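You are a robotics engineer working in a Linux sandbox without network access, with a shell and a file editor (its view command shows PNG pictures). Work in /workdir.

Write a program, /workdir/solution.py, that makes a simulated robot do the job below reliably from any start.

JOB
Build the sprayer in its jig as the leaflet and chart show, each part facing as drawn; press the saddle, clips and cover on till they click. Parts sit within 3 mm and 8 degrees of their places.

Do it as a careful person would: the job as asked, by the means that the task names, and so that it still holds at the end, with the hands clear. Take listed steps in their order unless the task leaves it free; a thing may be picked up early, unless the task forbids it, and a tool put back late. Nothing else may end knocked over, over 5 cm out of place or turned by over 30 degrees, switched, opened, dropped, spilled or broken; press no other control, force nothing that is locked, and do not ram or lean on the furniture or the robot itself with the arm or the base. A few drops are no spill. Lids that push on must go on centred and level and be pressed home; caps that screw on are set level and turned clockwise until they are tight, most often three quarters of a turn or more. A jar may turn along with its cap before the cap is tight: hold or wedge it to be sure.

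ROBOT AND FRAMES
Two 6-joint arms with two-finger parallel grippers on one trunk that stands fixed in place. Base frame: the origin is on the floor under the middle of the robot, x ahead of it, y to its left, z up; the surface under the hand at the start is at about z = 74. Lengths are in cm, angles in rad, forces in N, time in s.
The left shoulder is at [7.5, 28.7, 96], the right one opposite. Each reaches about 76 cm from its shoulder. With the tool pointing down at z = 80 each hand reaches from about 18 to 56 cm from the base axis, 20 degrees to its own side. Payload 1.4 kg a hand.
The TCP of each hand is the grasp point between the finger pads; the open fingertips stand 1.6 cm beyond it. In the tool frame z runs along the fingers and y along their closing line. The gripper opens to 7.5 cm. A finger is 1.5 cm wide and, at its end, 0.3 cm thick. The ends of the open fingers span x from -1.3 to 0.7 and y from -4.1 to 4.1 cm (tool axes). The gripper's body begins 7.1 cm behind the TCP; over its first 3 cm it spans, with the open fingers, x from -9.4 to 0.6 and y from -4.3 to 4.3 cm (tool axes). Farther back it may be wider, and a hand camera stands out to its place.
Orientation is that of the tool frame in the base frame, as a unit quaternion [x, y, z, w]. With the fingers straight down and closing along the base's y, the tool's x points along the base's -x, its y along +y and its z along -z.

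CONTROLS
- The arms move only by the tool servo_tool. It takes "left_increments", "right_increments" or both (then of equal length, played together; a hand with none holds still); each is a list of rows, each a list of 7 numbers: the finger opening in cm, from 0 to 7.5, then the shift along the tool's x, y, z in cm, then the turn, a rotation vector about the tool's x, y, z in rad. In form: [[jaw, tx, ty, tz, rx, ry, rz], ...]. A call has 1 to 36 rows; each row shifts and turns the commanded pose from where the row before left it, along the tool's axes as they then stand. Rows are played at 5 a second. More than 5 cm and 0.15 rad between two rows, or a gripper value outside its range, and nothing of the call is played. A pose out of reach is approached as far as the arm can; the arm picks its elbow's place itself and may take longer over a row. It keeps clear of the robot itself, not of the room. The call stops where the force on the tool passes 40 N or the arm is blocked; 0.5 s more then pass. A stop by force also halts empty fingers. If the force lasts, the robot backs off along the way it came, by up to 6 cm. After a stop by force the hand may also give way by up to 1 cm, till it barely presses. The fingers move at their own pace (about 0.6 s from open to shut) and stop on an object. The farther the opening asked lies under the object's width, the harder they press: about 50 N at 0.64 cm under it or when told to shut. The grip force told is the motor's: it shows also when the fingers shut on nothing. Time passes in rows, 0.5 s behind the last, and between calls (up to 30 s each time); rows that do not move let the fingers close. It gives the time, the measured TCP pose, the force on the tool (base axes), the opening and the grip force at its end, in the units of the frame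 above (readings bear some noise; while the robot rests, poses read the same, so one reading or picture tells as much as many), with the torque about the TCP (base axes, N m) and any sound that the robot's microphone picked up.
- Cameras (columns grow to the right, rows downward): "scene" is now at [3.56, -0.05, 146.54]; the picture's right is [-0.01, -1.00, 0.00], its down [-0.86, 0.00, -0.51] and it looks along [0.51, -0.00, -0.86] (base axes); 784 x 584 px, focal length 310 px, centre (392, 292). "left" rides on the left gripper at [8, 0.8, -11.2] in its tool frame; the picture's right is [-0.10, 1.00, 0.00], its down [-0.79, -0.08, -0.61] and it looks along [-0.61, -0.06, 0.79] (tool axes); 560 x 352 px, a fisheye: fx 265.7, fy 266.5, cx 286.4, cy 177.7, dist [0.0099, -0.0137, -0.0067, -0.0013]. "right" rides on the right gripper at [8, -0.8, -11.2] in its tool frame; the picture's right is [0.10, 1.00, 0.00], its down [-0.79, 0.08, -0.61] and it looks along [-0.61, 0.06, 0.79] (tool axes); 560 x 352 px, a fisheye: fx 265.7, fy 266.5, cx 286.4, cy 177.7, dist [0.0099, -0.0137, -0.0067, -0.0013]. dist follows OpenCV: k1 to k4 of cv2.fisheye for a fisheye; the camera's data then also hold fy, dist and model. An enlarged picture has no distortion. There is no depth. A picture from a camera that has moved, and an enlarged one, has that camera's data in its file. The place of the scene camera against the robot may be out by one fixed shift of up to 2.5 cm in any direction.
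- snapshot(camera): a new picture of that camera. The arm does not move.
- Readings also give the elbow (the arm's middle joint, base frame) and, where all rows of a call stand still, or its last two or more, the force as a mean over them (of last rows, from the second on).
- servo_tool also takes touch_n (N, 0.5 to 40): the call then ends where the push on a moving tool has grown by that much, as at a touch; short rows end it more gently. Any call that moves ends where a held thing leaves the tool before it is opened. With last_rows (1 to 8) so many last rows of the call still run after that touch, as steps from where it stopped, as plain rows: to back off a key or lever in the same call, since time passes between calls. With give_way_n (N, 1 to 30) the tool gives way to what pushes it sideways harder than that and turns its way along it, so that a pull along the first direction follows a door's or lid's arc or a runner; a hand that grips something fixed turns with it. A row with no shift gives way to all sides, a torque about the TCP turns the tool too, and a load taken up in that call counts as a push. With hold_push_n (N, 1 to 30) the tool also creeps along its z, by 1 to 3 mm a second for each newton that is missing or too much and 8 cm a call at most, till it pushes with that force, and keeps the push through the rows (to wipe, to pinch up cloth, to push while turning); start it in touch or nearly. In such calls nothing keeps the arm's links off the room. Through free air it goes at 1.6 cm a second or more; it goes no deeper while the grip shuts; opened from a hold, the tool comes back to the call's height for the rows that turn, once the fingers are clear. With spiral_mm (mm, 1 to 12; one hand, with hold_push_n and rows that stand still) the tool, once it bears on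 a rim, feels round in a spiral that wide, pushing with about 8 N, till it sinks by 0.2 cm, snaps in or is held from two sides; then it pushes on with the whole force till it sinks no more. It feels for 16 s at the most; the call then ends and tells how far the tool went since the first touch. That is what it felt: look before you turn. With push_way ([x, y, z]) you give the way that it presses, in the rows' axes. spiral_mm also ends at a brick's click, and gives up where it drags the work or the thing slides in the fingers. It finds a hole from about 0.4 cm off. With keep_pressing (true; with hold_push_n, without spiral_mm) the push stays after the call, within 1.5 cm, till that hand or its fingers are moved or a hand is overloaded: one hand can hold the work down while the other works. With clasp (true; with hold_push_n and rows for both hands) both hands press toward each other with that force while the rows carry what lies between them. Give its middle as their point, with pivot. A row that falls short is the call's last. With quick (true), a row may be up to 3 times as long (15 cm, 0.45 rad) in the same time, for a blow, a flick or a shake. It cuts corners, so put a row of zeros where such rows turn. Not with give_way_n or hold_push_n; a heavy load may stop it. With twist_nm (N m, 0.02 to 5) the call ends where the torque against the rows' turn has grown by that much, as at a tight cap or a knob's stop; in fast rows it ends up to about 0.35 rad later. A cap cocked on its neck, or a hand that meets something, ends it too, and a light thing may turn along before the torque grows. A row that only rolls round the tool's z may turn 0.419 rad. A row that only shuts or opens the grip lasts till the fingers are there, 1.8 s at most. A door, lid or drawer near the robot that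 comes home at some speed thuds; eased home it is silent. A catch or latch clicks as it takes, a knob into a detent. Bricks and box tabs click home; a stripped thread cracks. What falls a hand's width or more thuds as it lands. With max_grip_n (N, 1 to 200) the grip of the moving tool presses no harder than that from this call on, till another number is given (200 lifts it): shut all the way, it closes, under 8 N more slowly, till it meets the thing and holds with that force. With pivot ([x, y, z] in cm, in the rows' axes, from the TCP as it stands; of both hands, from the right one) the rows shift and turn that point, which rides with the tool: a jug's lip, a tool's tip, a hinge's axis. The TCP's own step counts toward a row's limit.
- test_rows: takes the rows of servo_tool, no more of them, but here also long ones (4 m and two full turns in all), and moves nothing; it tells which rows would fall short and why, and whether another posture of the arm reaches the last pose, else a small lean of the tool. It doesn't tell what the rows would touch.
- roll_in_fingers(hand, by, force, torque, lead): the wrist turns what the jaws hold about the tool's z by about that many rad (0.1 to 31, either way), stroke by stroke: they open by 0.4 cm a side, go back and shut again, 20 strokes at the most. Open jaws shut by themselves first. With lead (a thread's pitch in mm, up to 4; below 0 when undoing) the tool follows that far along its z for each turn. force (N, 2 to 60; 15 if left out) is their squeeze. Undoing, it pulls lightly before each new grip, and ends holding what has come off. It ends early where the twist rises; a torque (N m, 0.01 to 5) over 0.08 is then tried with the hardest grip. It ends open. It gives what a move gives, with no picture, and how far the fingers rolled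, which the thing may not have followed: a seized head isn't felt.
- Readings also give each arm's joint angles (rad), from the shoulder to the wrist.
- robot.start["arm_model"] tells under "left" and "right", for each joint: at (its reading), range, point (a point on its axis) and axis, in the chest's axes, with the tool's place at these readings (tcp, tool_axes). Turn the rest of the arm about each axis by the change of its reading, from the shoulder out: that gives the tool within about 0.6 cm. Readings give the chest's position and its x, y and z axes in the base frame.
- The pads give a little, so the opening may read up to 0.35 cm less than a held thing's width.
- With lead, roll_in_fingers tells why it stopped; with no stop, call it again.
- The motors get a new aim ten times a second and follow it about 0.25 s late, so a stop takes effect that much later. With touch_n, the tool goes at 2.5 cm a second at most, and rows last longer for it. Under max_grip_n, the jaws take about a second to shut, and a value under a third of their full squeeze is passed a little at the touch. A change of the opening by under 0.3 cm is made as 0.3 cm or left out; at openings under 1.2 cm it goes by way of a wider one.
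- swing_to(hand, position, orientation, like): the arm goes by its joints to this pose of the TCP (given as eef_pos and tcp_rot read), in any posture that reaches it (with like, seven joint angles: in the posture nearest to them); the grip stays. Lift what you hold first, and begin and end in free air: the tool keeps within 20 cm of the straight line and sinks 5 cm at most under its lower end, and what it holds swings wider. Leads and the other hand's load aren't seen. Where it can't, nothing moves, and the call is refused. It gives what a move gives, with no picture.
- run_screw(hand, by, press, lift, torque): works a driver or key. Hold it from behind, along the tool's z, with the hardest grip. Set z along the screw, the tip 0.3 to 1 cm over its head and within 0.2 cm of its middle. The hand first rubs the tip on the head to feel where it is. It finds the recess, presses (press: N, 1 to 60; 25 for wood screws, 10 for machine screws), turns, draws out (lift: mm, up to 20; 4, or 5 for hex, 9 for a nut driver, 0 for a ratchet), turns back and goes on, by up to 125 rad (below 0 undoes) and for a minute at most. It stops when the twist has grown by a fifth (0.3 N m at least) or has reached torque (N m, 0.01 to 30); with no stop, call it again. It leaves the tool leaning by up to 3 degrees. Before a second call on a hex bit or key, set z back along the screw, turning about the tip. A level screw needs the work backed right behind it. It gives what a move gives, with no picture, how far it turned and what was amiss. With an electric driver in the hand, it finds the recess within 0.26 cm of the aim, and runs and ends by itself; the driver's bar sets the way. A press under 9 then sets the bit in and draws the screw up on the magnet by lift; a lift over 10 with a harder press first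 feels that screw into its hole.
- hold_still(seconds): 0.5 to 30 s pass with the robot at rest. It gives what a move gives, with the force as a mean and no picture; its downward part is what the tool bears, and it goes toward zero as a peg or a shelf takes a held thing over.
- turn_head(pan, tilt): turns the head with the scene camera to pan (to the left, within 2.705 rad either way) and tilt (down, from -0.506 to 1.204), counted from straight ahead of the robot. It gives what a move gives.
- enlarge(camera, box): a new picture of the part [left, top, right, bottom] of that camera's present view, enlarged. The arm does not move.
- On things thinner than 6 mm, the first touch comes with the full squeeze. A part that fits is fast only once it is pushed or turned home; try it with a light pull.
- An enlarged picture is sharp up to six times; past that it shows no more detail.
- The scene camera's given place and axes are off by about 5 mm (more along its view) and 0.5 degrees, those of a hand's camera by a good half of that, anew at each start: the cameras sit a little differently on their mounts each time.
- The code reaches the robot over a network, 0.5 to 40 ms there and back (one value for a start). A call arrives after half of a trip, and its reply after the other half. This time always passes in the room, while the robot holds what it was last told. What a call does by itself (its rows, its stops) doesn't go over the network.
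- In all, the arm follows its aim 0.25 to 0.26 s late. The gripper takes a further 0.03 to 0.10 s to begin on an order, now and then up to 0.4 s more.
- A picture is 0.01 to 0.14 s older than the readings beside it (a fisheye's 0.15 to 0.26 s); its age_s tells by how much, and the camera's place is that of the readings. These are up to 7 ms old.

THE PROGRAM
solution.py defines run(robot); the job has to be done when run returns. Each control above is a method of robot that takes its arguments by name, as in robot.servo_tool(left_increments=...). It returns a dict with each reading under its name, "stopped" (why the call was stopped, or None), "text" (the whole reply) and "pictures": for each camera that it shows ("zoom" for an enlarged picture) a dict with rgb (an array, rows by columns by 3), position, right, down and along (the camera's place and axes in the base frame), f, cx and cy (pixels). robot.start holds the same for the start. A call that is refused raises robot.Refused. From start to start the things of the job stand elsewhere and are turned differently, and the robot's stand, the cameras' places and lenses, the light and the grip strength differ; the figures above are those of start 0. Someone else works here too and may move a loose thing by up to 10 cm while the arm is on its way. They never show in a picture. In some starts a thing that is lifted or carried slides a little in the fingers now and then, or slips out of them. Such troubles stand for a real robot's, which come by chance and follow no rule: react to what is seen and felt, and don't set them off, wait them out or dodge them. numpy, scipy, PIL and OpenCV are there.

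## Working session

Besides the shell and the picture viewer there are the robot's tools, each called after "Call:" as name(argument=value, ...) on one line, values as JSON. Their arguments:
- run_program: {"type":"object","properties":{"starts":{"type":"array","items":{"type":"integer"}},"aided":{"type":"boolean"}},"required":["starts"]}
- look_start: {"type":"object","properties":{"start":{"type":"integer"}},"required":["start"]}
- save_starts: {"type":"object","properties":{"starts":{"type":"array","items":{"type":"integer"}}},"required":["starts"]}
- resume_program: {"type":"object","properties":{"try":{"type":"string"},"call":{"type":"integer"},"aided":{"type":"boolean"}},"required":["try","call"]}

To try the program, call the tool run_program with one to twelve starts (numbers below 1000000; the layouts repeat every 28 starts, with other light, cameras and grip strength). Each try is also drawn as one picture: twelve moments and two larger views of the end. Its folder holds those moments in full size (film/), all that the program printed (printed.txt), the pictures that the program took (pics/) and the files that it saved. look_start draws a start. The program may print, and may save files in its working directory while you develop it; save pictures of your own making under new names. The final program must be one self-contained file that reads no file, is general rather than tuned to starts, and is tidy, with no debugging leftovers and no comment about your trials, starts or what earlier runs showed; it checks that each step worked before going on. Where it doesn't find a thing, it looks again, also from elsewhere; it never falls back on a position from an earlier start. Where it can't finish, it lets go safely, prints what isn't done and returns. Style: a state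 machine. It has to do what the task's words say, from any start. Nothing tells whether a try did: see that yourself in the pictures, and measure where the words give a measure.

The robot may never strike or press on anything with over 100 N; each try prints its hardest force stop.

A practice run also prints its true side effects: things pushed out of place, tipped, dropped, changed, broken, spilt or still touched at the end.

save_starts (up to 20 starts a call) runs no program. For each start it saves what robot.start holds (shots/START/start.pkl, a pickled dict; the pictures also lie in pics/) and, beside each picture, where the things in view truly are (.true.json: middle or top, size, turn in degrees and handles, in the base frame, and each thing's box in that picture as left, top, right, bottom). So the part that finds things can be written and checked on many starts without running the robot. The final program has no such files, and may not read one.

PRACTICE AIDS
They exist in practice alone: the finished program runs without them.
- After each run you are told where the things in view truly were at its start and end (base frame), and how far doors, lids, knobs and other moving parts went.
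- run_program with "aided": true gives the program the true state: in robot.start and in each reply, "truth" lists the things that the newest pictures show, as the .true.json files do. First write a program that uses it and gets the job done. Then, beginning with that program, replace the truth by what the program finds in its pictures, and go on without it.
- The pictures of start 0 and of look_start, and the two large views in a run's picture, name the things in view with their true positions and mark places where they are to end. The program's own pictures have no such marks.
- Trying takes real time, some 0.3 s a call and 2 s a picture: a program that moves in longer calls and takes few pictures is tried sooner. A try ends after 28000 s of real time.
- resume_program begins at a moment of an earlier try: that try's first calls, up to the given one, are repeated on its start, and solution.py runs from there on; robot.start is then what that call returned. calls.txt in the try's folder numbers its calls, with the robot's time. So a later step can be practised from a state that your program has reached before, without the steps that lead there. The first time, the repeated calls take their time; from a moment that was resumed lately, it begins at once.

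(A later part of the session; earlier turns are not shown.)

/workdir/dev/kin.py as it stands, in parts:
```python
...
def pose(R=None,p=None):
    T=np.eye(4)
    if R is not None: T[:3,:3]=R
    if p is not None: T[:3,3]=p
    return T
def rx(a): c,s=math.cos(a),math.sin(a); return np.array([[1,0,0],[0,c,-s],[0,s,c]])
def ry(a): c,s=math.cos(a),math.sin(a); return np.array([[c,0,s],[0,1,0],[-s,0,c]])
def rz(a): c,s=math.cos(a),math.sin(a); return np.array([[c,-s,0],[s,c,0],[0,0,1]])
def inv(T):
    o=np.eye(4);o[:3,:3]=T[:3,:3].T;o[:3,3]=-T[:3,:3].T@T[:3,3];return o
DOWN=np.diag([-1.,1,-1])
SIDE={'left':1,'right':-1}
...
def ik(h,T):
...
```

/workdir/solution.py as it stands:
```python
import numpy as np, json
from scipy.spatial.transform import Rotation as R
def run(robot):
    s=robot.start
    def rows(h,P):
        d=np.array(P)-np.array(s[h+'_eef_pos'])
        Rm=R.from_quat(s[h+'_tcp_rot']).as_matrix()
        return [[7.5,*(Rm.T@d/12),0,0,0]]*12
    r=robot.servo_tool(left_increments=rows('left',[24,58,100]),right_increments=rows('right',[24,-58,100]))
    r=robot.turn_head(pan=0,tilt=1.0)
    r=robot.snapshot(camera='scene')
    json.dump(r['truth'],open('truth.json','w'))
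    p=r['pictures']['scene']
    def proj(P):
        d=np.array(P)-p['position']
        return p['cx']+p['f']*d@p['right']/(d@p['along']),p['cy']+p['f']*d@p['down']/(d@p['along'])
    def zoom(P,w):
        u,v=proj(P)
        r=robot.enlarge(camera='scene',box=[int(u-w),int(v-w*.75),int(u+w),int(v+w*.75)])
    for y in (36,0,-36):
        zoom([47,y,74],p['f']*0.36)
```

Call:
run_program(starts=[0,1,11,15], aided=true)

```text
start 0: the program ran to its end; ended at 4 s after 6 calls; force stops 0; side effects: none; picture: runs/005_start0/film.png
truly, at the start (base frame, cm): lower shell middle [58.9, 27.9, 75.8], turned -93.0 degrees; pump motor middle [39.7, 12.3, 75.3], turned 53.0 degrees; water pump middle [33.3, 13.5, 75.7], turned -171.0 degrees; inline filter middle [36.4, 18.2, 75.7], turned -15.0 degrees; inlet valve middle [34.3, 42.0, 75.6], turned -11.0 degrees; lamp board middle [35.7, 30.0, 76.4], turned -90.0 degrees; brass jet middle [35.4, 5.6, 74.8], turned -95.0 degrees; battery cell middle [34.0, 0.0, 74.9], turned -122.0 degrees; control board middle [38.4, -33.2, 76.1], turned -84.0 degrees; charging board middle [41.6, -39.1, 76.1], turned -84.0 degrees; trigger switch middle [57.8, -20.0, 75.1], turned -51.0 degrees; motor saddle middle [42.4, 43.7, 74.6], turned -127.0 degrees; cell clip middle [35.8, -19.1, 74.6], turned 64.0 degrees; cell clip middle [33.2, -10.8, 74.6], turned 110.0 degrees; vented cover middle [56.7, -34.3, 75.3], turned -92.0 degrees; kitting board middle [38.3, 27.5, 75.0], turned -90.0 degrees
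truly, at the end (base frame, cm): lower shell middle [58.9, 27.9, 75.8], turned -93.0 degrees; pump motor middle [39.7, 12.3, 75.3], turned 53.0 degrees; water pump middle [33.3, 13.5, 75.7], turned -171.0 degrees; inline filter middle [36.4, 18.2, 75.7], turned -15.0 degrees; inlet valve middle [34.3, 42.0, 75.6], turned -11.0 degrees; lamp board middle [35.7, 30.0, 76.4], turned -90.0 degrees; brass jet middle [35.4, 5.6, 74.8], turned -95.0 degrees; battery cell middle [34.0, 0.0, 74.9], turned -122.0 degrees; control board middle [38.4, -33.2, 76.1], turned -84.0 degrees; charging board middle [41.6, -39.1, 76.1], turned -84.0 degrees; trigger switch middle [57.8, -20.0, 75.1], turned -51.0 degrees; motor saddle middle [42.4, 43.7, 74.6], turned -127.0 degrees; cell clip middle [35.8, -19.1, 74.6], turned 64.0 degrees; cell clip middle [33.2, -10.8, 74.6], turned 110.0 degrees; vented cover middle [56.7, -34.3, 75.3], turned -92.0 degrees; kitting board middle [38.8, -37.8, 75.0], turned -84.0 degrees

start 1: the program ran to its end; ended at 4 s after 6 calls; force stops 0; side effects: none; picture: runs/005_start1/film.png
truly, at the start (base frame, cm): lower shell middle [54.9, 32.3, 75.8], turned -89.0 degrees; pump motor middle [46.1, 49.1, 75.3], turned 149.0 degrees; water pump middle [56.4, 14.1, 76.3], turned -67.0 degrees; inline filter middle [48.6, -1.7, 75.9], turned 55.0 degrees; inlet valve middle [47.4, 17.9, 75.0], turned 177.0 degrees; lamp board middle [35.7, 35.0, 76.4], turned -90.0 degrees; brass jet middle [49.0, 7.3, 75.8], turned 59.0 degrees; battery cell middle [33.1, 3.2, 74.9], turned 6.0 degrees; control board middle [39.4, -25.8, 76.1], turned -88.0 degrees; charging board middle [42.2, -31.9, 76.1], turned -88.0 degrees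; trigger switch middle [36.0, -41.4, 75.9], turned -151.0 degrees; motor saddle middle [32.6, 15.0, 74.6], turned 163.0 degrees; cell clip middle [31.8, -9.6, 74.6], turned -127.0 degrees; cell clip middle [30.0, -31.3, 74.6], turned -50.0 degrees; vented cover middle [60.3, -21.6, 75.3], turned 6.0 degrees; kitting board middle [39.5, -30.5, 75.0], turned -88.0 degrees
truly, at the end (base frame, cm): lower shell middle [54.9, 32.3, 75.8], turned -89.0 degrees; pump motor middle [46.1, 49.1, 75.3], turned 149.0 degrees; water pump middle [56.4, 14.1, 76.3], turned -67.0 degrees; inline filter middle [48.6, -1.7, 75.9], turned 55.0 degrees; inlet valve middle [47.4, 17.9, 75.0], turned 177.0 degrees; lamp board middle [35.7, 35.0, 76.4], turned -90.0 degrees; brass jet middle [49.0, 7.3, 75.8], turned 59.0 degrees; battery cell middle [33.1, 3.2, 74.9], turned 6.0 degrees; control board middle [39.4, -25.8, 76.1], turned -88.0 degrees; charging board middle [42.2, -31.9, 76.1], turned -88.0 degrees; trigger switch middle [36.0, -41.4, 75.9], turned -151.0 degrees; motor saddle middle [32.6, 15.0, 74.6], turned 163.0 degrees; cell clip middle [31.8, -9.6, 74.6], turned -127.0 degrees; cell clip middle [30.0, -31.3, 74.6], turned -50.0 degrees; vented cover middle [60.3, -21.6, 75.3], turned 6.0 degrees; kitting board middle [38.3, 32.5, 75.0], turned -90.0 degrees

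start 11: the program ran to its end; ended at 4 s after 6 calls; force stops 0; side effects: none; picture: runs/005_start11/film.png
truly, at the start (base frame, cm): lower shell middle [70.7, 31.7, 75.8], turned -84.0 degrees; pump motor middle [43.1, 12.9, 75.3], turned -114.0 degrees; water pump middle [53.4, 34.4, 76.1], turned 125.0 degrees; inline filter middle [52.4, 15.7, 75.6], turned -88.0 degrees; inlet valve middle [50.2, 49.0, 75.0], turned -107.0 degrees; lamp board middle [45.7, 35.0, 76.4], turned -90.0 degrees; brass jet middle [56.5, -1.1, 75.8], turned -39.0 degrees; battery cell middle [44.4, 4.5, 74.9], turned 110.0 degrees; control board middle [51.5, -28.7, 76.1], turned -93.0 degrees; charging board middle [53.8, -34.9, 76.1], turned -93.0 degrees; trigger switch middle [40.5, -10.7, 75.1], turned 115.0 degrees; motor saddle middle [40.6, 22.3, 74.6], turned 10.0 degrees; cell clip middle [45.3, -12.3, 74.6], turned 105.0 degrees; cell clip middle [68.2, -16.2, 74.6], turned 149.0 degrees; vented cover middle [70.0, -41.1, 75.3], turned -92.0 degrees; kitting board middle [48.3, 32.5, 75.0], turned -90.0 degrees
truly, at the end (base frame, cm): lower shell middle [70.7, 31.7, 75.8], turned -84.0 degrees; pump motor middle [43.1, 12.9, 75.3], turned -114.0 degrees; water pump middle [53.4, 34.4, 76.1], turned 125.0 degrees; inline filter middle [52.4, 15.7, 75.6], turned -88.0 degrees; inlet valve middle [50.2, 49.0, 75.0], turned -107.0 degrees; lamp board middle [45.7, 35.0, 76.4], turned -90.0 degrees; brass jet middle [56.5, -1.1, 75.8], turned -39.0 degrees; battery cell middle [44.4, 4.5, 74.9], turned 110.0 degrees; control board middle [51.5, -28.7, 76.1], turned -93.0 degrees; charging board middle [53.8, -34.9, 76.1], turned -93.0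 degrees; trigger switch middle [40.5, -10.7, 75.1], turned 115.0 degrees; motor saddle middle [40.6, 22.3, 74.6], turned 10.0 degrees; cell clip middle [45.3, -12.3, 74.6], turned 105.0 degrees; cell clip middle [68.2, -16.2, 74.6], turned 149.0 degrees; vented cover middle [70.0, -41.1, 75.3], turned -92.0 degrees; kitting board middle [48.3, 32.5, 75.0], turned -90.0 degrees

start 15: the program ran to its end; ended at 4 s after 6 calls; force stops 0; side effects: none; picture: runs/005_start15/film.png
truly, at the start (base frame, cm): lower shell middle [69.7, 24.9, 75.8], turned -93.0 degrees; pump motor middle [41.0, 39.4, 75.3], turned -107.0 degrees; water pump middle [43.8, -3.4, 75.3], turned 163.0 degrees; inline filter middle [42.6, 25.4, 75.4], turned 166.0 degrees; inlet valve middle [65.3, 2.3, 76.0], turned -89.0 degrees; lamp board middle [46.3, 31.5, 76.4], turned -88.0 degrees; brass jet middle [42.7, 1.2, 74.8], turned 23.0 degrees; battery cell middle [49.0, -19.2, 74.9], turned 82.0 degrees; control board middle [48.3, -28.8, 76.1], turned -90.0 degrees; charging board middle [50.9, -35.0, 76.1], turned -90.0 degrees; trigger switch middle [42.3, -18.3, 75.1], turned -163.0 degrees; motor saddle middle [57.2, -8.5, 75.6], turned -13.0 degrees; cell clip middle [57.4, -55.4, 74.6], turned -147.0 degrees; cell clip middle [39.5, -39.7, 74.6], turned -81.0 degrees; vented cover middle [68.9, -31.5, 75.3], turned -173.0 degrees; kitting board middle [49.0, 29.1, 75.0], turned -88.0 degrees
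truly, at the end (base frame, cm): lower shell middle [69.7, 24.9, 75.8], turned -93.0 degrees; pump motor middle [41.0, 39.4, 75.3], turned -107.0 degrees; water pump middle [43.8, -3.4, 75.3], turned 163.0 degrees; inline filter middle [42.6, 25.4, 75.4], turned 166.0 degrees; inlet valve middle [65.3, 2.3, 76.0], turned -89.0 degrees; lamp board middle [46.3, 31.5, 76.4], turned -88.0 degrees; brass jet middle [42.7, 1.2, 74.8], turned 23.0 degrees; battery cell middle [49.0, -19.2, 74.9], turned 82.0 degrees; control board middle [48.3, -28.8, 76.1], turned -90.0 degrees; charging board middle [50.9, -35.0, 76.1], turned -90.0 degrees; trigger switch middle [42.3, -18.3, 75.1], turned -163.0 degrees; motor saddle middle [57.2, -8.5, 75.6], turned -13.0 degrees; cell clip middle [57.4, -55.4, 74.6], turned -147.0 degrees; cell clip middle [39.5, -39.7, 74.6], turned -81.0 degrees; vented cover middle [68.9, -31.5, 75.3], turned -173.0 degrees; kitting board middle [48.3, -33.5, 75.0], turned -90.0 degrees
```

```bash
ls /workdir/runs /workdir/runs/*start11 /workdir/runs/*start11/pics
```

```text
/workdir/runs:
002_start1
003_start0
004_start0
005_start0
005_start1
005_start11
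005_start15

/workdir/runs/005_start11:
calls.txt
film
film.png
pics
printed.txt
solution.py
truth.json

/workdir/runs/005_start11/pics:
000_left.json
000_left.png
000_right.json
000_right.png
000_scene.json
000_scene.png
003_scene.json
003_scene.png
004_zoom.json
004_zoom.png
005_zoom.json
005_zoom.png
006_zoom.json
006_zoom.png
```

```bash
cd /workdir/dev; cat > util.py <<'EOF'
import json,numpy as np,cv2
from PIL import Image
def load(path):
    path=path.replace('.png','')
    d=json.load(open(path+'.json'))
    for k in('position','right','down','along','dist'):
        if k in d:d[k]=np.array(d[k])
    d['rgb']=np.array(Image.open(path+'.png').convert('RGB'))
    return d
def camT(p):
    R=np.stack([p['right'],p['down'],p['along']],1);u,s,v=np.linalg.svd(R)
    T=np.eye(4);T[:3,:3]=u@v;T[:3,3]=p['position'];return T
def proj(p,P):
    T=camT(p);c=(np.asarray(P,float)-T[:3,3])@T[:3,:3]
    return np.stack([p['cx']+p['f']*c[...,0]/c[...,2],p['cy']+p.get('fy',p['f'])*c[...,1]/c[...,2]],-1)
def ortho(p,x0,x1,y0,y1,z,ppc):
    xs=np.arange(x1,x0,-1/ppc);ys=np.arange(y1,y0,-1/ppc)
    P=np.stack([*np.meshgrid(xs,ys,indexing='ij'),np.full((len(xs),len(ys)),z)],-1)
    uv=proj(p,P).astype(np.float32)
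    return cv2.remap(p['rgb'],uv[...,0],uv[...,1],cv2.INTER_LINEAR)
def save(a,n='/tmp/a.png'): Image.fromarray(a).save(n)
EOF
python3 -c "
from util import *
rows=[]
for s in (0,1,11,15):
    o=sum(np.zeros((1,1,3),np.uint8) for _ in range(1))
    for k in (4,6,5):
        a=ortho(load(f'../runs/005_start{s}/pics/00{k}_zoom'),25,85,-60,60,75,6.5)
        o=np.where(a.sum(2,keepdims=True)>0,a,o)
    o=o.astype(np.uint8).copy()
    for x in range(30,85,10): cv2.line(o,(0,int((85-x)*6.5)),(780,int((85-x)*6.5)),(255,0,0),1);cv2.putText(o,str(x),(0,int((85-x)*6.5)),0,.5,(255,255,0))
    for y in range(-50,60,10): cv2.line(o,(int((60-y)*6.5),0),(int((60-y)*6.5),10),(255,0,0),1)
    for sg in(1,-1):
      for r in (50,60,70): cv2.circle(o,(int((60-30*sg)*6.5),int((85-6)*6.5)),int(r*6.5),(0,255,0),1)
    rows.append(o)
save(np.vstack([np.hstack(rows[:2]),np.hstack(rows[2:])]))
"
```

```text
(no output)
```

View /tmp/a.png

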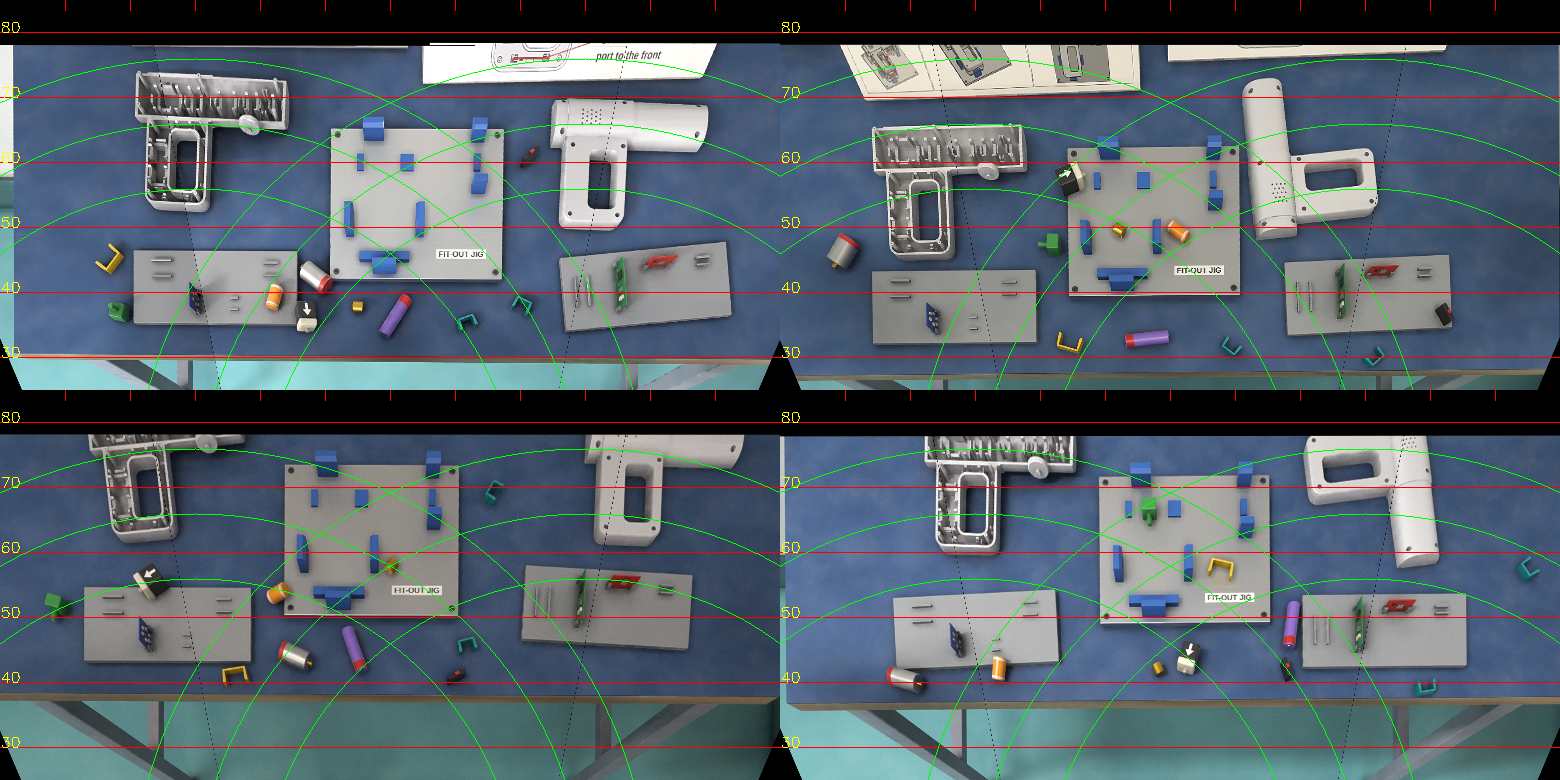

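```bash
cd /workdir/dev; cat > xlib.py <<'EOF'
import json,time
class X:
    def __init__(s,robot):
        s.robot=robot;s.r=robot.start;s.n=0;s.log=[]
        s.cmd={h:s.read(h) for h in SIDE};s.jaw={h:7.5 for h in SIDE}
    def read(s,h): return pose(Rot.from_quat(s.r[h+'_tcp_rot']).as_matrix(),s.r[h+'_eef_pos'])
    def call(s,name,**k):
        r=getattr(s.robot,name)(**k);s.n+=1
        if 'left_eef_pos' in r:s.r=r
        s.log.append(dict(n=s.n,name=name,cmd={h:s.cmd[h].tolist() for h in SIDE},**{a:b for a,b in s.r.items() if a not in('pictures','text','arm_model','truth')},truth=r.get('truth')))
        json.dump(s.log,open('log.json','w'))
        return r
    def go(s,h,T,jaw=None,v=3,w=.14,pad=0,**k):
        if jaw is not None:s.jaw[h]=jaw
        A=s.cmd[h];rv=Rot.from_matrix(A[:3,:3].T@T[:3,:3]).as_rotvec();d=T[:3,3]-A[:3,3]
        n=max(1,int(np.ceil(max(np.linalg.norm(d)/v,np.linalg.norm(rv)/w))))
        rows=[[s.jaw[h],*((A[:3,:3]@Rot.from_rotvec(rv*i/n).as_matrix()).T@d/n),*(rv/n)] for i in range(n)]+[[s.jaw[h],0,0,0,0,0,0]]*pad
        s.cmd[h]=T.copy()
        for i in range(0,len(rows),36):
            r=s.call('servo_tool',**{h+'_increments':[[float(x) for x in q] for q in rows[i:i+36]]},**k)
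        e=inv(T)@s.read(h)
        print(s.n,h,'t',r['t'],'cmd',T[:3,3],'err',s.read(h)[:3,3]-T[:3,3],np.degrees(Rot.from_matrix(e[:3,:3]).as_rotvec()).round(1),'F',r[h+'_contact_force'],'gap',r[h+'_finger_gap'],'slack %.1f %.2f'%ik(h,T)[1:],r['stopped'])
        return r
    def zoom(s,cam,u,v,k):
        W,H=(784,584) if cam=='scene' else (560,352)
        w,hh=W/k/2,H/k/2;u=min(max(u,w),W-w);v=min(max(v,hh),H-hh)
        r=s.call('enlarge',camera=cam,box=[int(u-w),int(v-hh),int(u+w),int(v+hh)]);return r['pictures']['zoom']
    def zoom_at(s,cam,P,k):
        if cam=='scene':
            if not hasattr(s,'sc'): s.sc=s.call('snapshot',camera='scene')['pictures']['scene']
            p=s.sc;d=np.array(P)-p['position']
            return s.zoom(cam,p['cx']+p['f']*d@p['right']/(d@p['along']),p['cy']+p['f']*d@p['down']/(d@p['along']),k)
        c=(inv(s.read(cam)@CAM(cam))@[*P,1])[:3];r=math.hypot(c[0],c[1]);th=math.atan2(r,c[2])
        return s.zoom(cam,286.4+265.7*th*c[0]/r,177.7+266.5*th*c[1]/r,k)
def CAM(h):
    s=SIDE[h];r=np.array([-.098*s,.995,0]);a=np.array([-.609,-.06*s,.791])
    return pose(np.stack([r,np.cross(a,r),a],1),[8,.8*s,-11.18])
def tool(p,yaw=0,tilt=0,side=0,az=None):
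    yaw,tilt,side=np.radians([yaw,tilt,side]);az=yaw if az is None else np.radians(az)
    return pose(rz(az)@ry(-tilt)@rx(side)@rz(yaw-az)@DOWN,p)
EOF
cat > mk.sh <<'EOF'
#!/bin/bash
cd /workdir/dev
(sed '/^if __name__/,$d' kin.py; cat xlib.py; cat $1) > ../solution.py
EOF
chmod +x mk.sh
cat > e1.py <<'EOF'
def run(robot):
    x=X(robot);t0=time.time()
    x.go('right',tool([24,-58,100]))
    x.go('left',tool([24,58,100]))
    x.call('turn_head',pan=0,tilt=1.0)
    x.zoom_at('scene',[54,27,76],5.5);x.zoom_at('scene',[48,0,75],5);x.zoom_at('scene',[54,-30,76],5.5)
    print('real',time.time()-t0)
    S=np.array([51,27,76.])
    for p,yaw,tilt in [([50,27,88],0,0),([54,27,90],0,10),([48,22,88],-70,0),([48,33,88],70,0),([52,27,90],-110,0),([52,29,90],105,0),([50,28,100],0,-15)]:
        x.go('left',tool(p,yaw,tilt),pad=2)
        x.call('snapshot',camera='left')
        for P in ([57,33,77],[57,21,77],[47,32,77]): x.zoom_at('left',P,2.6)
    print('real',time.time()-t0)
    x.go('left',tool([50,15,90],0,20),pad=2)
    T=tool([58,5,86],0,30)
    x.go('left',T,pad=2)
    x.call('snapshot',camera='left')
    x.zoom_at('scene',[54,5,90],4)
    for ax in range(3):
        for st in [.1]*5+[-.1]*7:
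            T=T.copy();T[ax,3]+=st;x.go('left',T,pad=1)
    print('real',time.time()-t0)
    print(x.r['text'])
EOF
./mk.sh e1.py
```

```text
(no output)
```

Call:
run_program(starts=[17], aided=true)

```text
start 17: the program ran to its end; ended at 64 s after 82 calls; force stops 0; side effects: none; picture: runs/006_start17/film.png
truly, at the start (base frame, cm): lower shell middle [51.4, 27.0, 75.8], turned -90.0 degrees; pump motor middle [28.7, 40.5, 76.1], turned 115.0 degrees; water pump middle [43.0, 1.7, 76.3], turned 168.0 degrees; inline filter middle [37.0, 25.3, 75.7], turned -148.0 degrees; inlet valve middle [27.9, 9.3, 75.0], turned 140.0 degrees; lamp board middle [30.1, 33.6, 76.4], turned -99.0 degrees; brass jet middle [48.0, 11.3, 74.8], turned -57.0 degrees; battery cell middle [29.8, -8.3, 74.9], turned 175.0 degrees; control board middle [33.3, -28.8, 76.1], turned -90.0 degrees; charging board middle [35.9, -35.0, 76.1], turned -90.0 degrees; trigger switch middle [36.7, -45.6, 75.9], turned -102.0 degrees; motor saddle middle [47.7, -7.4, 75.6], turned 62.0 degrees; cell clip middle [31.9, -48.9, 74.6], turned 169.0 degrees; cell clip middle [27.5, -16.0, 74.6], turned 74.0 degrees; vented cover middle [52.4, -30.5, 75.3], turned -94.0 degrees; kitting board middle [33.3, -33.5, 75.0], turned -90.0 degrees
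truly, at the end (base frame, cm): lower shell middle [51.4, 27.0, 75.8], turned -90.0 degrees; pump motor middle [28.7, 40.5, 76.1], turned 115.0 degrees; water pump middle [43.0, 1.7, 76.3], turned 168.0 degrees; inline filter middle [37.0, 25.3, 75.7], turned -148.0 degrees; inlet valve middle [27.9, 9.3, 75.0], turned 140.0 degrees; lamp board middle [30.1, 33.6, 76.4], turned -99.0 degrees; brass jet middle [48.0, 11.3, 74.8], turned -57.0 degrees; battery cell middle [29.8, -8.3, 74.9], turned 175.0 degrees; control board middle [33.3, -28.8, 76.1], turned -90.0 degrees; charging board middle [35.9, -35.0, 76.1], turned -90.0 degrees; trigger switch middle [36.7, -45.6, 75.9], turned -102.0 degrees; motor saddle middle [47.7, -7.4, 75.6], turned 62.0 degrees; cell clip middle [31.9, -48.9, 74.6], turned 169.0 degrees; cell clip middle [27.5, -16.0, 74.6], turned 74.0 degrees; vented cover middle [52.4, -30.5, 75.3], turned -94.0 degrees; kitting board middle [32.3, 30.7, 75.0], turned -99.0 degrees
rr [-11.42  22.54   0.95] [ 38.2  14.9 119.5] F [2.0, -0.8, 1.6] gap 7.51 slack 1.6 0.67 None
71 left t 53.2 cmd [57.8  4.8 86.1] err [-11.45  22.53   0.92] [ 38.2  14.9 119.5] F [1.5, -0.5, -0.2] gap 7.51 slack 1.6 0.66 None
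72 left t 54.2 cmd [57.8  4.8 86.2] err [-11.46  22.49   0.83] [ 38.2  14.9 119.5] F [0.8, -0.1, -0.7] gap 7.51 slack 1.6 0.66 None
73 left t 55.1 cmd [57.8  4.8 86.3] err [-11.47  22.5    0.85] [ 38.1  14.7 119.7] F [1.3, -0.1, -0.3] gap 7.51 slack 1.5 0.65 None
74 left t 56.1 cmd [57.8  4.8 86.4] err [-11.47  22.52   0.86] [ 38.1  14.7 119.7] F [0.1, 0.0, -0.3] gap 7.51 slack 1.5 0.65 None
75 left t 57.0 cmd [57.8  4.8 86.5] err [-11.48  22.47   0.78] [ 38.1  14.7 119.7] F [0.6, 0.3, -1.0] gap 7.51 slack 1.5 0.65 None
76 left t 58.0 cmd [57.8  4.8 86.4] err [-11.46  22.51   0.87] [ 37.9  14.7 119.7] F [1.4, 0.1, -0.2] gap 7.51 slack 1.5 0.65 None
77 left t 58.9 cmd [57.8  4.8 86.3] err [-11.46  22.51   0.97] [ 38.1  14.7 119.7] F [-0.1, -0.4, 0.2] gap 7.51 slack 1.5 0.65 None
78 left t 59.9 cmd [57.8  4.8 86.2] err [-11.46  22.54   1.05] [ 38.   14.8 119.5] F [0.5, 0.6, -0.1] gap 7.51 slack 1.6 0.66 None
79 left t 60.8 cmd [57.8  4.8 86.1] err [-11.45  22.55   1.14] [ 37.9  14.8 119.6] F [0.1, 0.4, 0.6] gap 7.51 slack 1.6 0.66 None
80 left t 61.8 cmd [57.8  4.8 86. ] err [-11.44  22.55   1.23] [ 37.8  14.6 119.6] F [0.4, 0.6, -0.5] gap 7.51 slack 1.6 0.67 None
81 left t 62.7 cmd [57.8  4.8 85.9] err [-11.45  22.54   1.29] [ 37.8  14.6 119.6] F [0.0, 0.8, 1.1] gap 7.51 slack 1.6 0.67 None
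82 left t 63.7 cmd [57.8  4.8 85.8] err [-11.4   22.54   1.35] [ 37.8  14.6 119.6] F [-0.7, -0.4, 0.1] gap 7.51 slack 1.7 0.67 None
real 79.90946650505066
t: 63.7
left_eef_pos: [46.4, 27.34, 87.15]
left_tcp_rot: [0.885, 0.463, -0.039, 0.017]
left_contact_force: [-0.7, -0.4, 0.1]
left_ft_torque: [0.02, 0.01, 0.0]
left_finger_gap: 7.51
left_gripper_force: 0.1
left_joint angles: [0.133, 0.529, 0.0, 1.576, 1.082, 1.497, -2.049]
left_elbow: [21.2, 28.0, 118.81]
right_eef_pos: [23.91, -57.97, 100.12]
right_tcp_rot: [0.0, 1.0, -0.003, 0.001]
right_contact_force: [-0.2, -0.7, -0.6]
right_ft_torque: [-0.02, -0.02, 0.02]
right_finger_gap: 7.51
right_gripper_force: 0.1
right_joint angles: [-0.897, 0.333, 0.0, 1.351, 1.452, 1.573, -0.897]
right_elbow: [12.6, -38.3, 120.89]
left joints allow a turn about the tool's z of: [0.0, -4.189]
chest position: [-0.01, -0.01, 95.99]
chest axes: [[1.0, 0.0, 0.0], [0.0, 1.0, 0.0], [0.0, 0.0, 1.0]]
head pan, tilt: [0.0, 1.0]
```

```bash
cat /workdir/runs/006_start17/printed.txt | head -40; cat /workdir/runs/006_start17/pics/010_zoom.json
```

```text
1 right t 1.6 cmd [ 24. -58. 100.] err [ 0.02 -0.01  0.21] [ 0.6 -0.2 -0.1] F [2.4, -3.4, 1.5] gap 7.51 slack 7.7 0.08 None
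2 left t 5.3 cmd [ 24.  58. 100.] err [-0.18  0.05 -0.02] [-0.7  0.5 -0.2] F [-3.3, -4.2, -3.5] gap 7.51 slack 7.7 0.08 None
real 7.461839437484741
8 left t 10.5 cmd [50. 27. 88.] err [ 0.08 -0.08  0.16] [ 0.3 -0.7  0.1] F [-2.6, -0.6, -0.3] gap 7.51 slack 2.4 0.19 None
13 left t 12.0 cmd [54. 27. 90.] err [-0.27 -0.16 -0.23] [ 0.3  0.5 -0.1] F [-0.8, -0.6, -0.7] gap 7.51 slack 1.8 0.27 None
18 left t 14.9 cmd [48. 22. 88.] err [-0.21 -0.12 -0.33] [ 0.6  0.  -0.4] F [1.8, -0.2, 0.3] gap 7.51 slack 5.6 0.33 None
23 left t 19.6 cmd [48. 33. 88.] err [-0.22 -0.08 -0.26] [-0.5  0.2  0.4] F [2.1, -0.5, -0.3] gap 7.51 slack 6.6 0.37 None
28 left t 25.3 cmd [52. 27. 90.] err [-0.19  0.07 -0.28] [ 0.7 -0.4 -0.4] F [0.9, 0.3, 0.5] gap 7.51 slack 4.9 0.26 None
33 left t 26.6 cmd [52. 29. 90.] err [-0.13 -2.   -0.27] [  -0.2   -0.7 -128.7] F [1.4, 1.0, 0.6] gap 7.51 slack 5.0 0.26 None
38 left t 27.5 cmd [ 50.  28. 100.] err [  1.9   -1.   -10.16] [-15.9  -8.4 125.5] F [2.2, -0.5, -0.1] gap 7.51 slack -7.0 -0.52 None
real 47.20656180381775
43 left t 28.5 cmd [50. 15. 90.] err [ 1.28 12.16 -0.59] [ 23.9  10.9 123.8] F [1.7, -0.3, 0.6] gap 7.51 slack 7.1 0.66 None
44 left t 29.6 cmd [58.  5. 86.] err [-11.53  22.3    0.86] [ 38.6  15.  119.9] F [1.0, -0.6, 0.5] gap 7.51 slack 1.5 0.66 None
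47 left t 30.6 cmd [58.1  5.  86. ] err [-11.73  22.22   0.77] [ 38.6  15.  119.9] F [0.9, -0.4, -1.2] gap 7.51 slack 1.5 0.66 None
48 left t 31.6 cmd [58.2  5.  86. ] err [-11.94  22.19   0.78] [ 38.6  15.  119.9] F [2.5, -0.3, -0.1] gap 7.51 slack 1.4 0.65 None
49 left t 32.5 cmd [58.3  5.  86. ] err [-12.05  22.1    0.68] [ 38.4  15.  119.7] F [1.5, -0.5, -0.2] gap 7.51 slack 1.3 0.64 None
50 left t 33.5 cmd [58.4  5.  86. ] err [-12.23  22.03   0.6 ] [ 38.5  15.  119.7] F [1.9, -0.9, 0.3] gap 7.51 slack 1.2 0.64 None
51 left t 34.4 cmd [58.5  5.  86. ] err [-12.34  21.89   0.57] [ 38.4  15.  119.7] F [1.8, -0.9, 0.3] gap 7.51 slack 1.1 0.62 None
52 left t 35.3 cmd [58.4  5.  86. ] err [-12.25  21.94   0.59] [ 38.5  15.  119.7] F [-0.6, -0.2, 0.2] gap 7.51 slack 1.2 0.64 None
53 left t 36.3 cmd [58.3  5.  86. ] err [-12.15  21.99   0.63] [ 38.4  15.  119.7] F [0.9, -0.2, -0.4] gap 7.51 slack 1.3 0.64 None
54 left t 37.2 cmd [58.2  5.  86. ] err [-11.96  22.08   0.73] [ 38.4  14.9 119.6] F [-1.5, 0.4, -1.4] gap 7.51 slack 1.4 0.65 None
55 left t 38.2 cmd [58.1  5.  86. ] err [-11.76  22.08   0.77] [ 38.1  14.9 119.7] F [-1.8, 0.2, -1.1] gap 7.51 slack 1.5 0.66 None
56 left t 39.1 cmd [58.  5. 86.] err [-11.66  22.13   0.88] [ 38.1  14.7 119.7] F [-0.4, 0.1, -1.9] gap 7.51 slack 1.5 0.66 None
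57 left t 40.0 cmd [57.9  5.  86. ] err [-11.51  22.11   0.85] [ 38.1  14.7 119.7] F [-0.1, -0.2, -0.1] gap 7.51 slack 1.6 0.67 None
58 left t 41.0 cmd [57.8  5.  86. ] err [-11.28  22.32   0.95] [ 37.8  14.6 119.6] F [-1.2, 0.6, -0.2] gap 7.51 slack 1.7 0.67 None
59 left t 41.9 cmd [57.8  5.1 86. ] err [-11.18  22.15   1.09] [ 37.7  14.5 119.8] F [-0.9, -0.4, 0.4] gap 7.51 slack 1.8 0.68 None
60 left t 42.9 cmd [57.8  5.2 86. ] err [-11.15  22.     1.11] [ 37.7  14.5 119.8] F [-1.5, -0.3, -0.9] gap 7.51 slack 1.8 0.68 None
61 left t 43.8 cmd [57.8  5.3 86. ] err [-10.93  21.88   1.22] [ 37.4  14.3 119.9] F [-1.0, -0.2, 0.4] gap 7.51 slack 1.9 0.69 None
62 left t 44.8 cmd [57.8  5.4 86. ] err [-10.84  21.73   1.16] [ 37.4  14.3 119.9] F [-1.7, 0.9, -1.0] gap 7.51 slack 1.9 0.69 None
63 left t 45.7 cmd [57.8  5.5 86. ] err [-10.67  21.55   1.18] [ 37.4  14.3 119.9] F [-1.0, 0.3, -0.3] gap 7.51 slack 2.0 0.69 None
64 left t 46.6 cmd [57.8  5.4 86. ] err [-10.71  21.73   1.16] [ 37.4  14.3 119.9] F [0.8, 0.0, 0.2] gap 7.51 slack 1.9 0.69 None
65 left t 47.6 cmd [57.8  5.3 86. ] err [-10.72  21.83   1.16] [ 37.4  14.3 119.9] F [-0.2, 0.6, 0.2] gap 7.51 slack 1.9 0.69 None
66 left t 48.5 cmd [57.8  5.2 86. ] err [-10.99  21.98   0.94] [ 37.8  14.6 119.8] F [0.6, -0.4, -0.3] gap 7.51 slack 1.8 0.68 None
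67 left t 49.5 cmd [57.8  5.1 86. ] err [-11.07  22.12   0.95] [ 38.1  14.7 119.7] F [1.6, -0.7, -0.1] gap 7.51 slack 1.8 0.68 None
68 left t 50.4 cmd [57.8  5.  86. ] err [-11.22  22.24   0.95] [ 38.1  14.9 119.7] F [2.0, 0.2, -0.3] gap 7.51 slack 1.7 0.67 None
69 left t 51.4 cmd [57.8  4.9 86. ] err [-11.29  22.38   0.93] [ 38.2  14.9 119.5] F [1.9, -0.4, -1.0] gap 7.51 slack 1.7 0.67 None
70 left t 52.3 cmd [57.8  4.8 86. ] err [-11.42  22.54   0.95] [ 38.2  14.9 119.5] F [2.0, -0.8, 1.6] gap 7.51 slack 1.6 0.67 None
71 left t 53.2 cmd [57.8  4.8 86.1] err [-11.45  22.53   0.92] [ 38.2  14.9 119.5] F [1.5, -0.5, -0.2] gap 7.51 slack 1.6 0.66 None
72 left t 54.2 cmd [57.8  4.8 86.2] err [-11.46  22.49   0.83] [ 38.2  14.9 119.5] F [0.8, -0.1, -0.7] gap 7.51 slack 1.6 0.66 None
73 left t 55.1 cmd [57.8  4.8 86.3] err [-11.47  22.5    0.85] [ 38.1  14.7 119.7] F [1.3, -0.1, -0.3] gap 7.51 slack 1.5 0.65 Nonecat: /workdir/runs/006_start17/pics/010_zoom.json: No such file or directory
```

```bash
cd /workdir/runs/006_start17; ls pics | grep png | tr '\n' ' '; head -14 calls.txt; cat pics/011_zoom.json; python3 -c "
from PIL import Image
import glob
f=sorted(glob.glob('pics/*.png'))[7:]
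W=Image.new('RGB',(3*560,2*352))
for i,k in enumerate([0,1,2,3,8,12]): W.paste(Image.open(f[k]),((i%3)*560,(i//3)*352));print(f[k])
W.save('/tmp/a.png')"
```

```text
000_left.png 000_right.png 000_scene.png 005_scene.png 006_zoom.png 007_zoom.png 008_zoom.png 010_left.png 011_zoom.png 012_zoom.png 013_zoom.png 016_left.png 017_zoom.png 018_zoom.png 019_zoom.png 021_left.png 022_zoom.png 023_zoom.png 024_zoom.png 027_left.png 028_zoom.png 029_zoom.png 030_zoom.png 033_left.png 034_zoom.png 035_zoom.png 036_zoom.png 038_left.png 039_zoom.png 040_zoom.png 041_zoom.png 043_left.png 044_zoom.png 045_zoom.png 046_zoom.png 049_left.png 050_zoom.png 1 1.6 s servo_tool
2 5.3 s servo_tool
3 6.4 s turn_head
4 6.5 s snapshot
5 6.5 s enlarge
6 6.5 s enlarge
7 6.6 s enlarge
8 10.5 s servo_tool
9 10.6 s snapshot
10 10.6 s enlarge
11 10.6 s enlarge
12 10.7 s enlarge
13 12.0 s servo_tool
14 12.0 s snapshot
{"position": [41.81, 27.85, 99.24], "right": [0.1004, 0.995, -0.0053], "down": [0.7799, -0.0754, 0.6213], "along": [0.6177, -0.0665, -0.7835], "f": 577.3, "cx": 94.4, "cy": 349.6, "age_s": 0.162}pics/010_left.png
pics/011_zoom.png
pics/012_zoom.png
pics/013_zoom.png
pics/021_left.png
pics/027_left.png
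```

View /tmp/a.png

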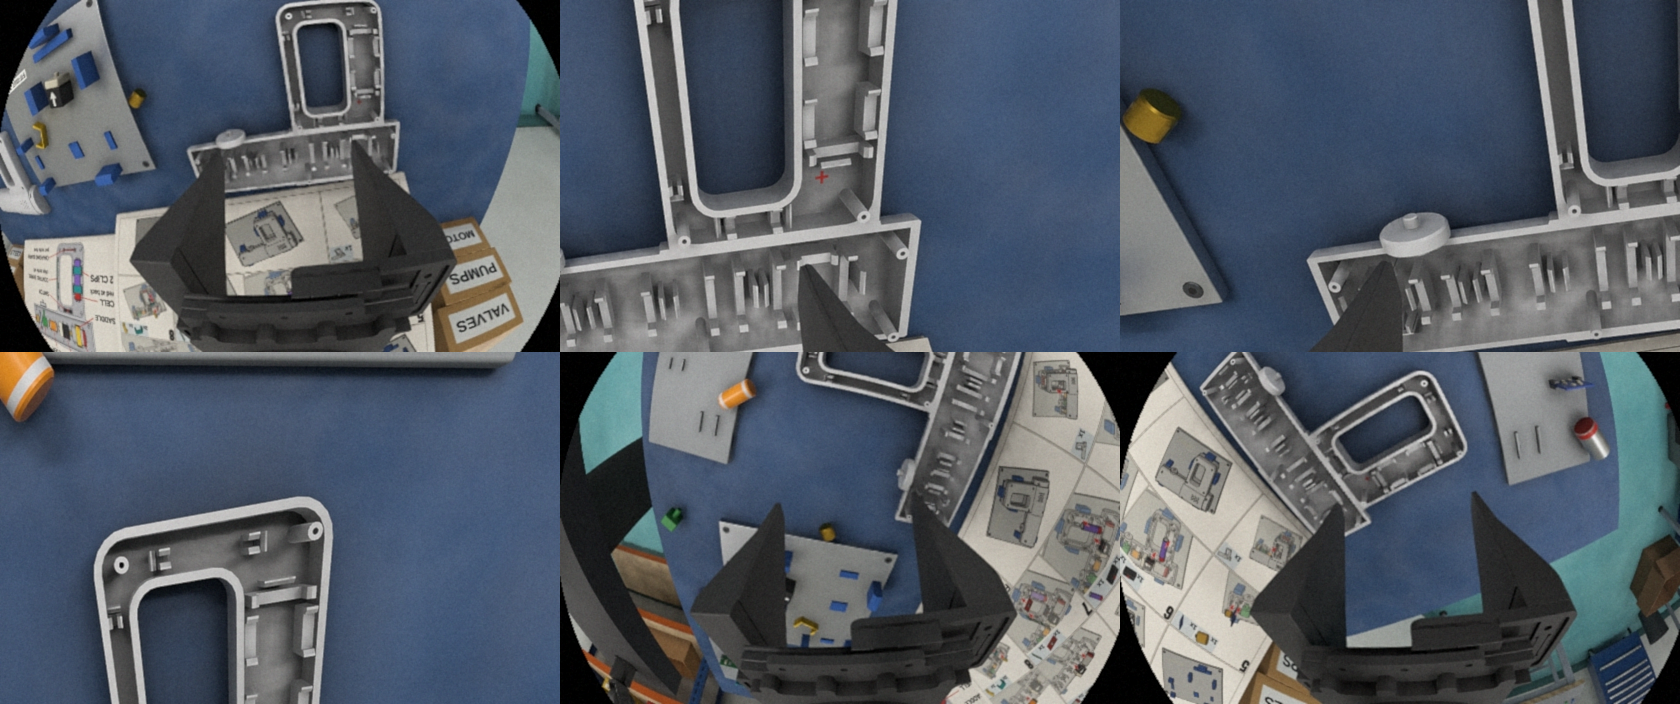

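```bash
cd /workdir/dev; cat > t.py <<'EOF'
from kin import *
from util import *
exec(open('xlib.py').read())
L=json.load(open('../runs/006_start17/log.json'))
import glob
fs=sorted(glob.glob('../runs/006_start17/pics/*zoom.png'))[3:]
k=0
for e in L[7:31]:
    if e['name']!='enlarge':continue
    P=([57,33,77],[57,21,77],[47,32,77])[k%3];p=load(fs[k]);k+=1
    T=pose(Rot.from_quat(e['left_tcp_rot']).as_matrix(),e['left_eef_pos'])
    c=(inv(T@CAM('left'))@[*P,1])[:3];r=math.hypot(c[0],c[1]);th=math.atan2(r,c[2])
    u,v=286.4+265.7*th*c[0]/r,177.7+266.5*th*c[1]/r
    w,hh=560/2.6/2,352/2.6/2;u=min(max(u,w),560-w);v=min(max(v,hh),352-hh)
    b=[int(u-w),int(v-hh),int(u+w),int(v+hh)]
    def un(u,v):
        x,y=(u-286.4)/265.7,(v-177.7)/266.5;r=math.hypot(x,y);return np.array([x,y])*math.tan(r)/r
    C=np.array([un(a,c) for a in (b[0],b[2]) for c in (b[1],b[3])])
    print(b,C.min(0),C.max(0),'got',np.array([-p['cx'],-p['cy'],560-p['cx'],352-p['cy']])/p['f'],p['f'])
EOF
python3 t.py
```

```text
[245, 85, 460, 220] [-0.164 -0.429] [0.806 0.188] got [-0.164 -0.606  0.807  0.004] 577.3
[128, 94, 344, 230] [-0.706 -0.372] [0.228 0.227] got [-0.705 -0.539  0.228  0.047] 600.2
[235, 0, 451, 135] [-0.232 -0.943] [ 0.876 -0.164] got [-0.232 -1.117  0.886 -0.415] 501.0
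[243, 26, 458, 161] [-0.186 -0.769] [ 0.873 -0.063] got [-0.185 -0.95   0.879 -0.282] 526.4
[121, 36, 337, 172] [-0.813 -0.694] [ 0.214 -0.022] got [-0.815 -0.873  0.214 -0.226] 544.4
[233, 0, 448, 135] [-0.241 -0.936] [ 0.854 -0.164] got [-0.241 -1.106  0.863 -0.412] 507.5
[320, 0, 536, 135] [ 0.128 -1.3  ] [ 1.832 -0.162] got [ 0.129 -2.144  2.145 -0.877] 277.8
[270, 63, 485, 198] [-0.066 -0.583] [1.012 0.095] got [-0.065 -0.787  1.019 -0.106] 516.7
[204, 0, 419, 135] [-0.382 -0.88 ] [ 0.659 -0.167] got [-0.381 -1.044  0.662 -0.388] 537.1
[92, 71, 308, 207] [-0.967 -0.529] [0.086 0.136] got [-0.971 -0.726  0.086 -0.061] 529.7
[22, 0, 237, 135] [-2.123 -1.423] [-0.19  -0.164] got [-2.144 -2.144 -0.163 -0.898] 282.7
[180, 15, 396, 151] [-0.491 -0.752] [ 0.508 -0.106] got [-0.491 -0.925  0.508 -0.297] 560.5
[206, 0, 421, 135] [-0.371 -0.884] [ 0.671 -0.167] got [-0.371 -1.047  0.675 -0.39 ] 535.5
[252, 53, 467, 188] [-0.141 -0.614] [0.892 0.046] got [-0.14  -0.803  0.896 -0.152] 540.7
```

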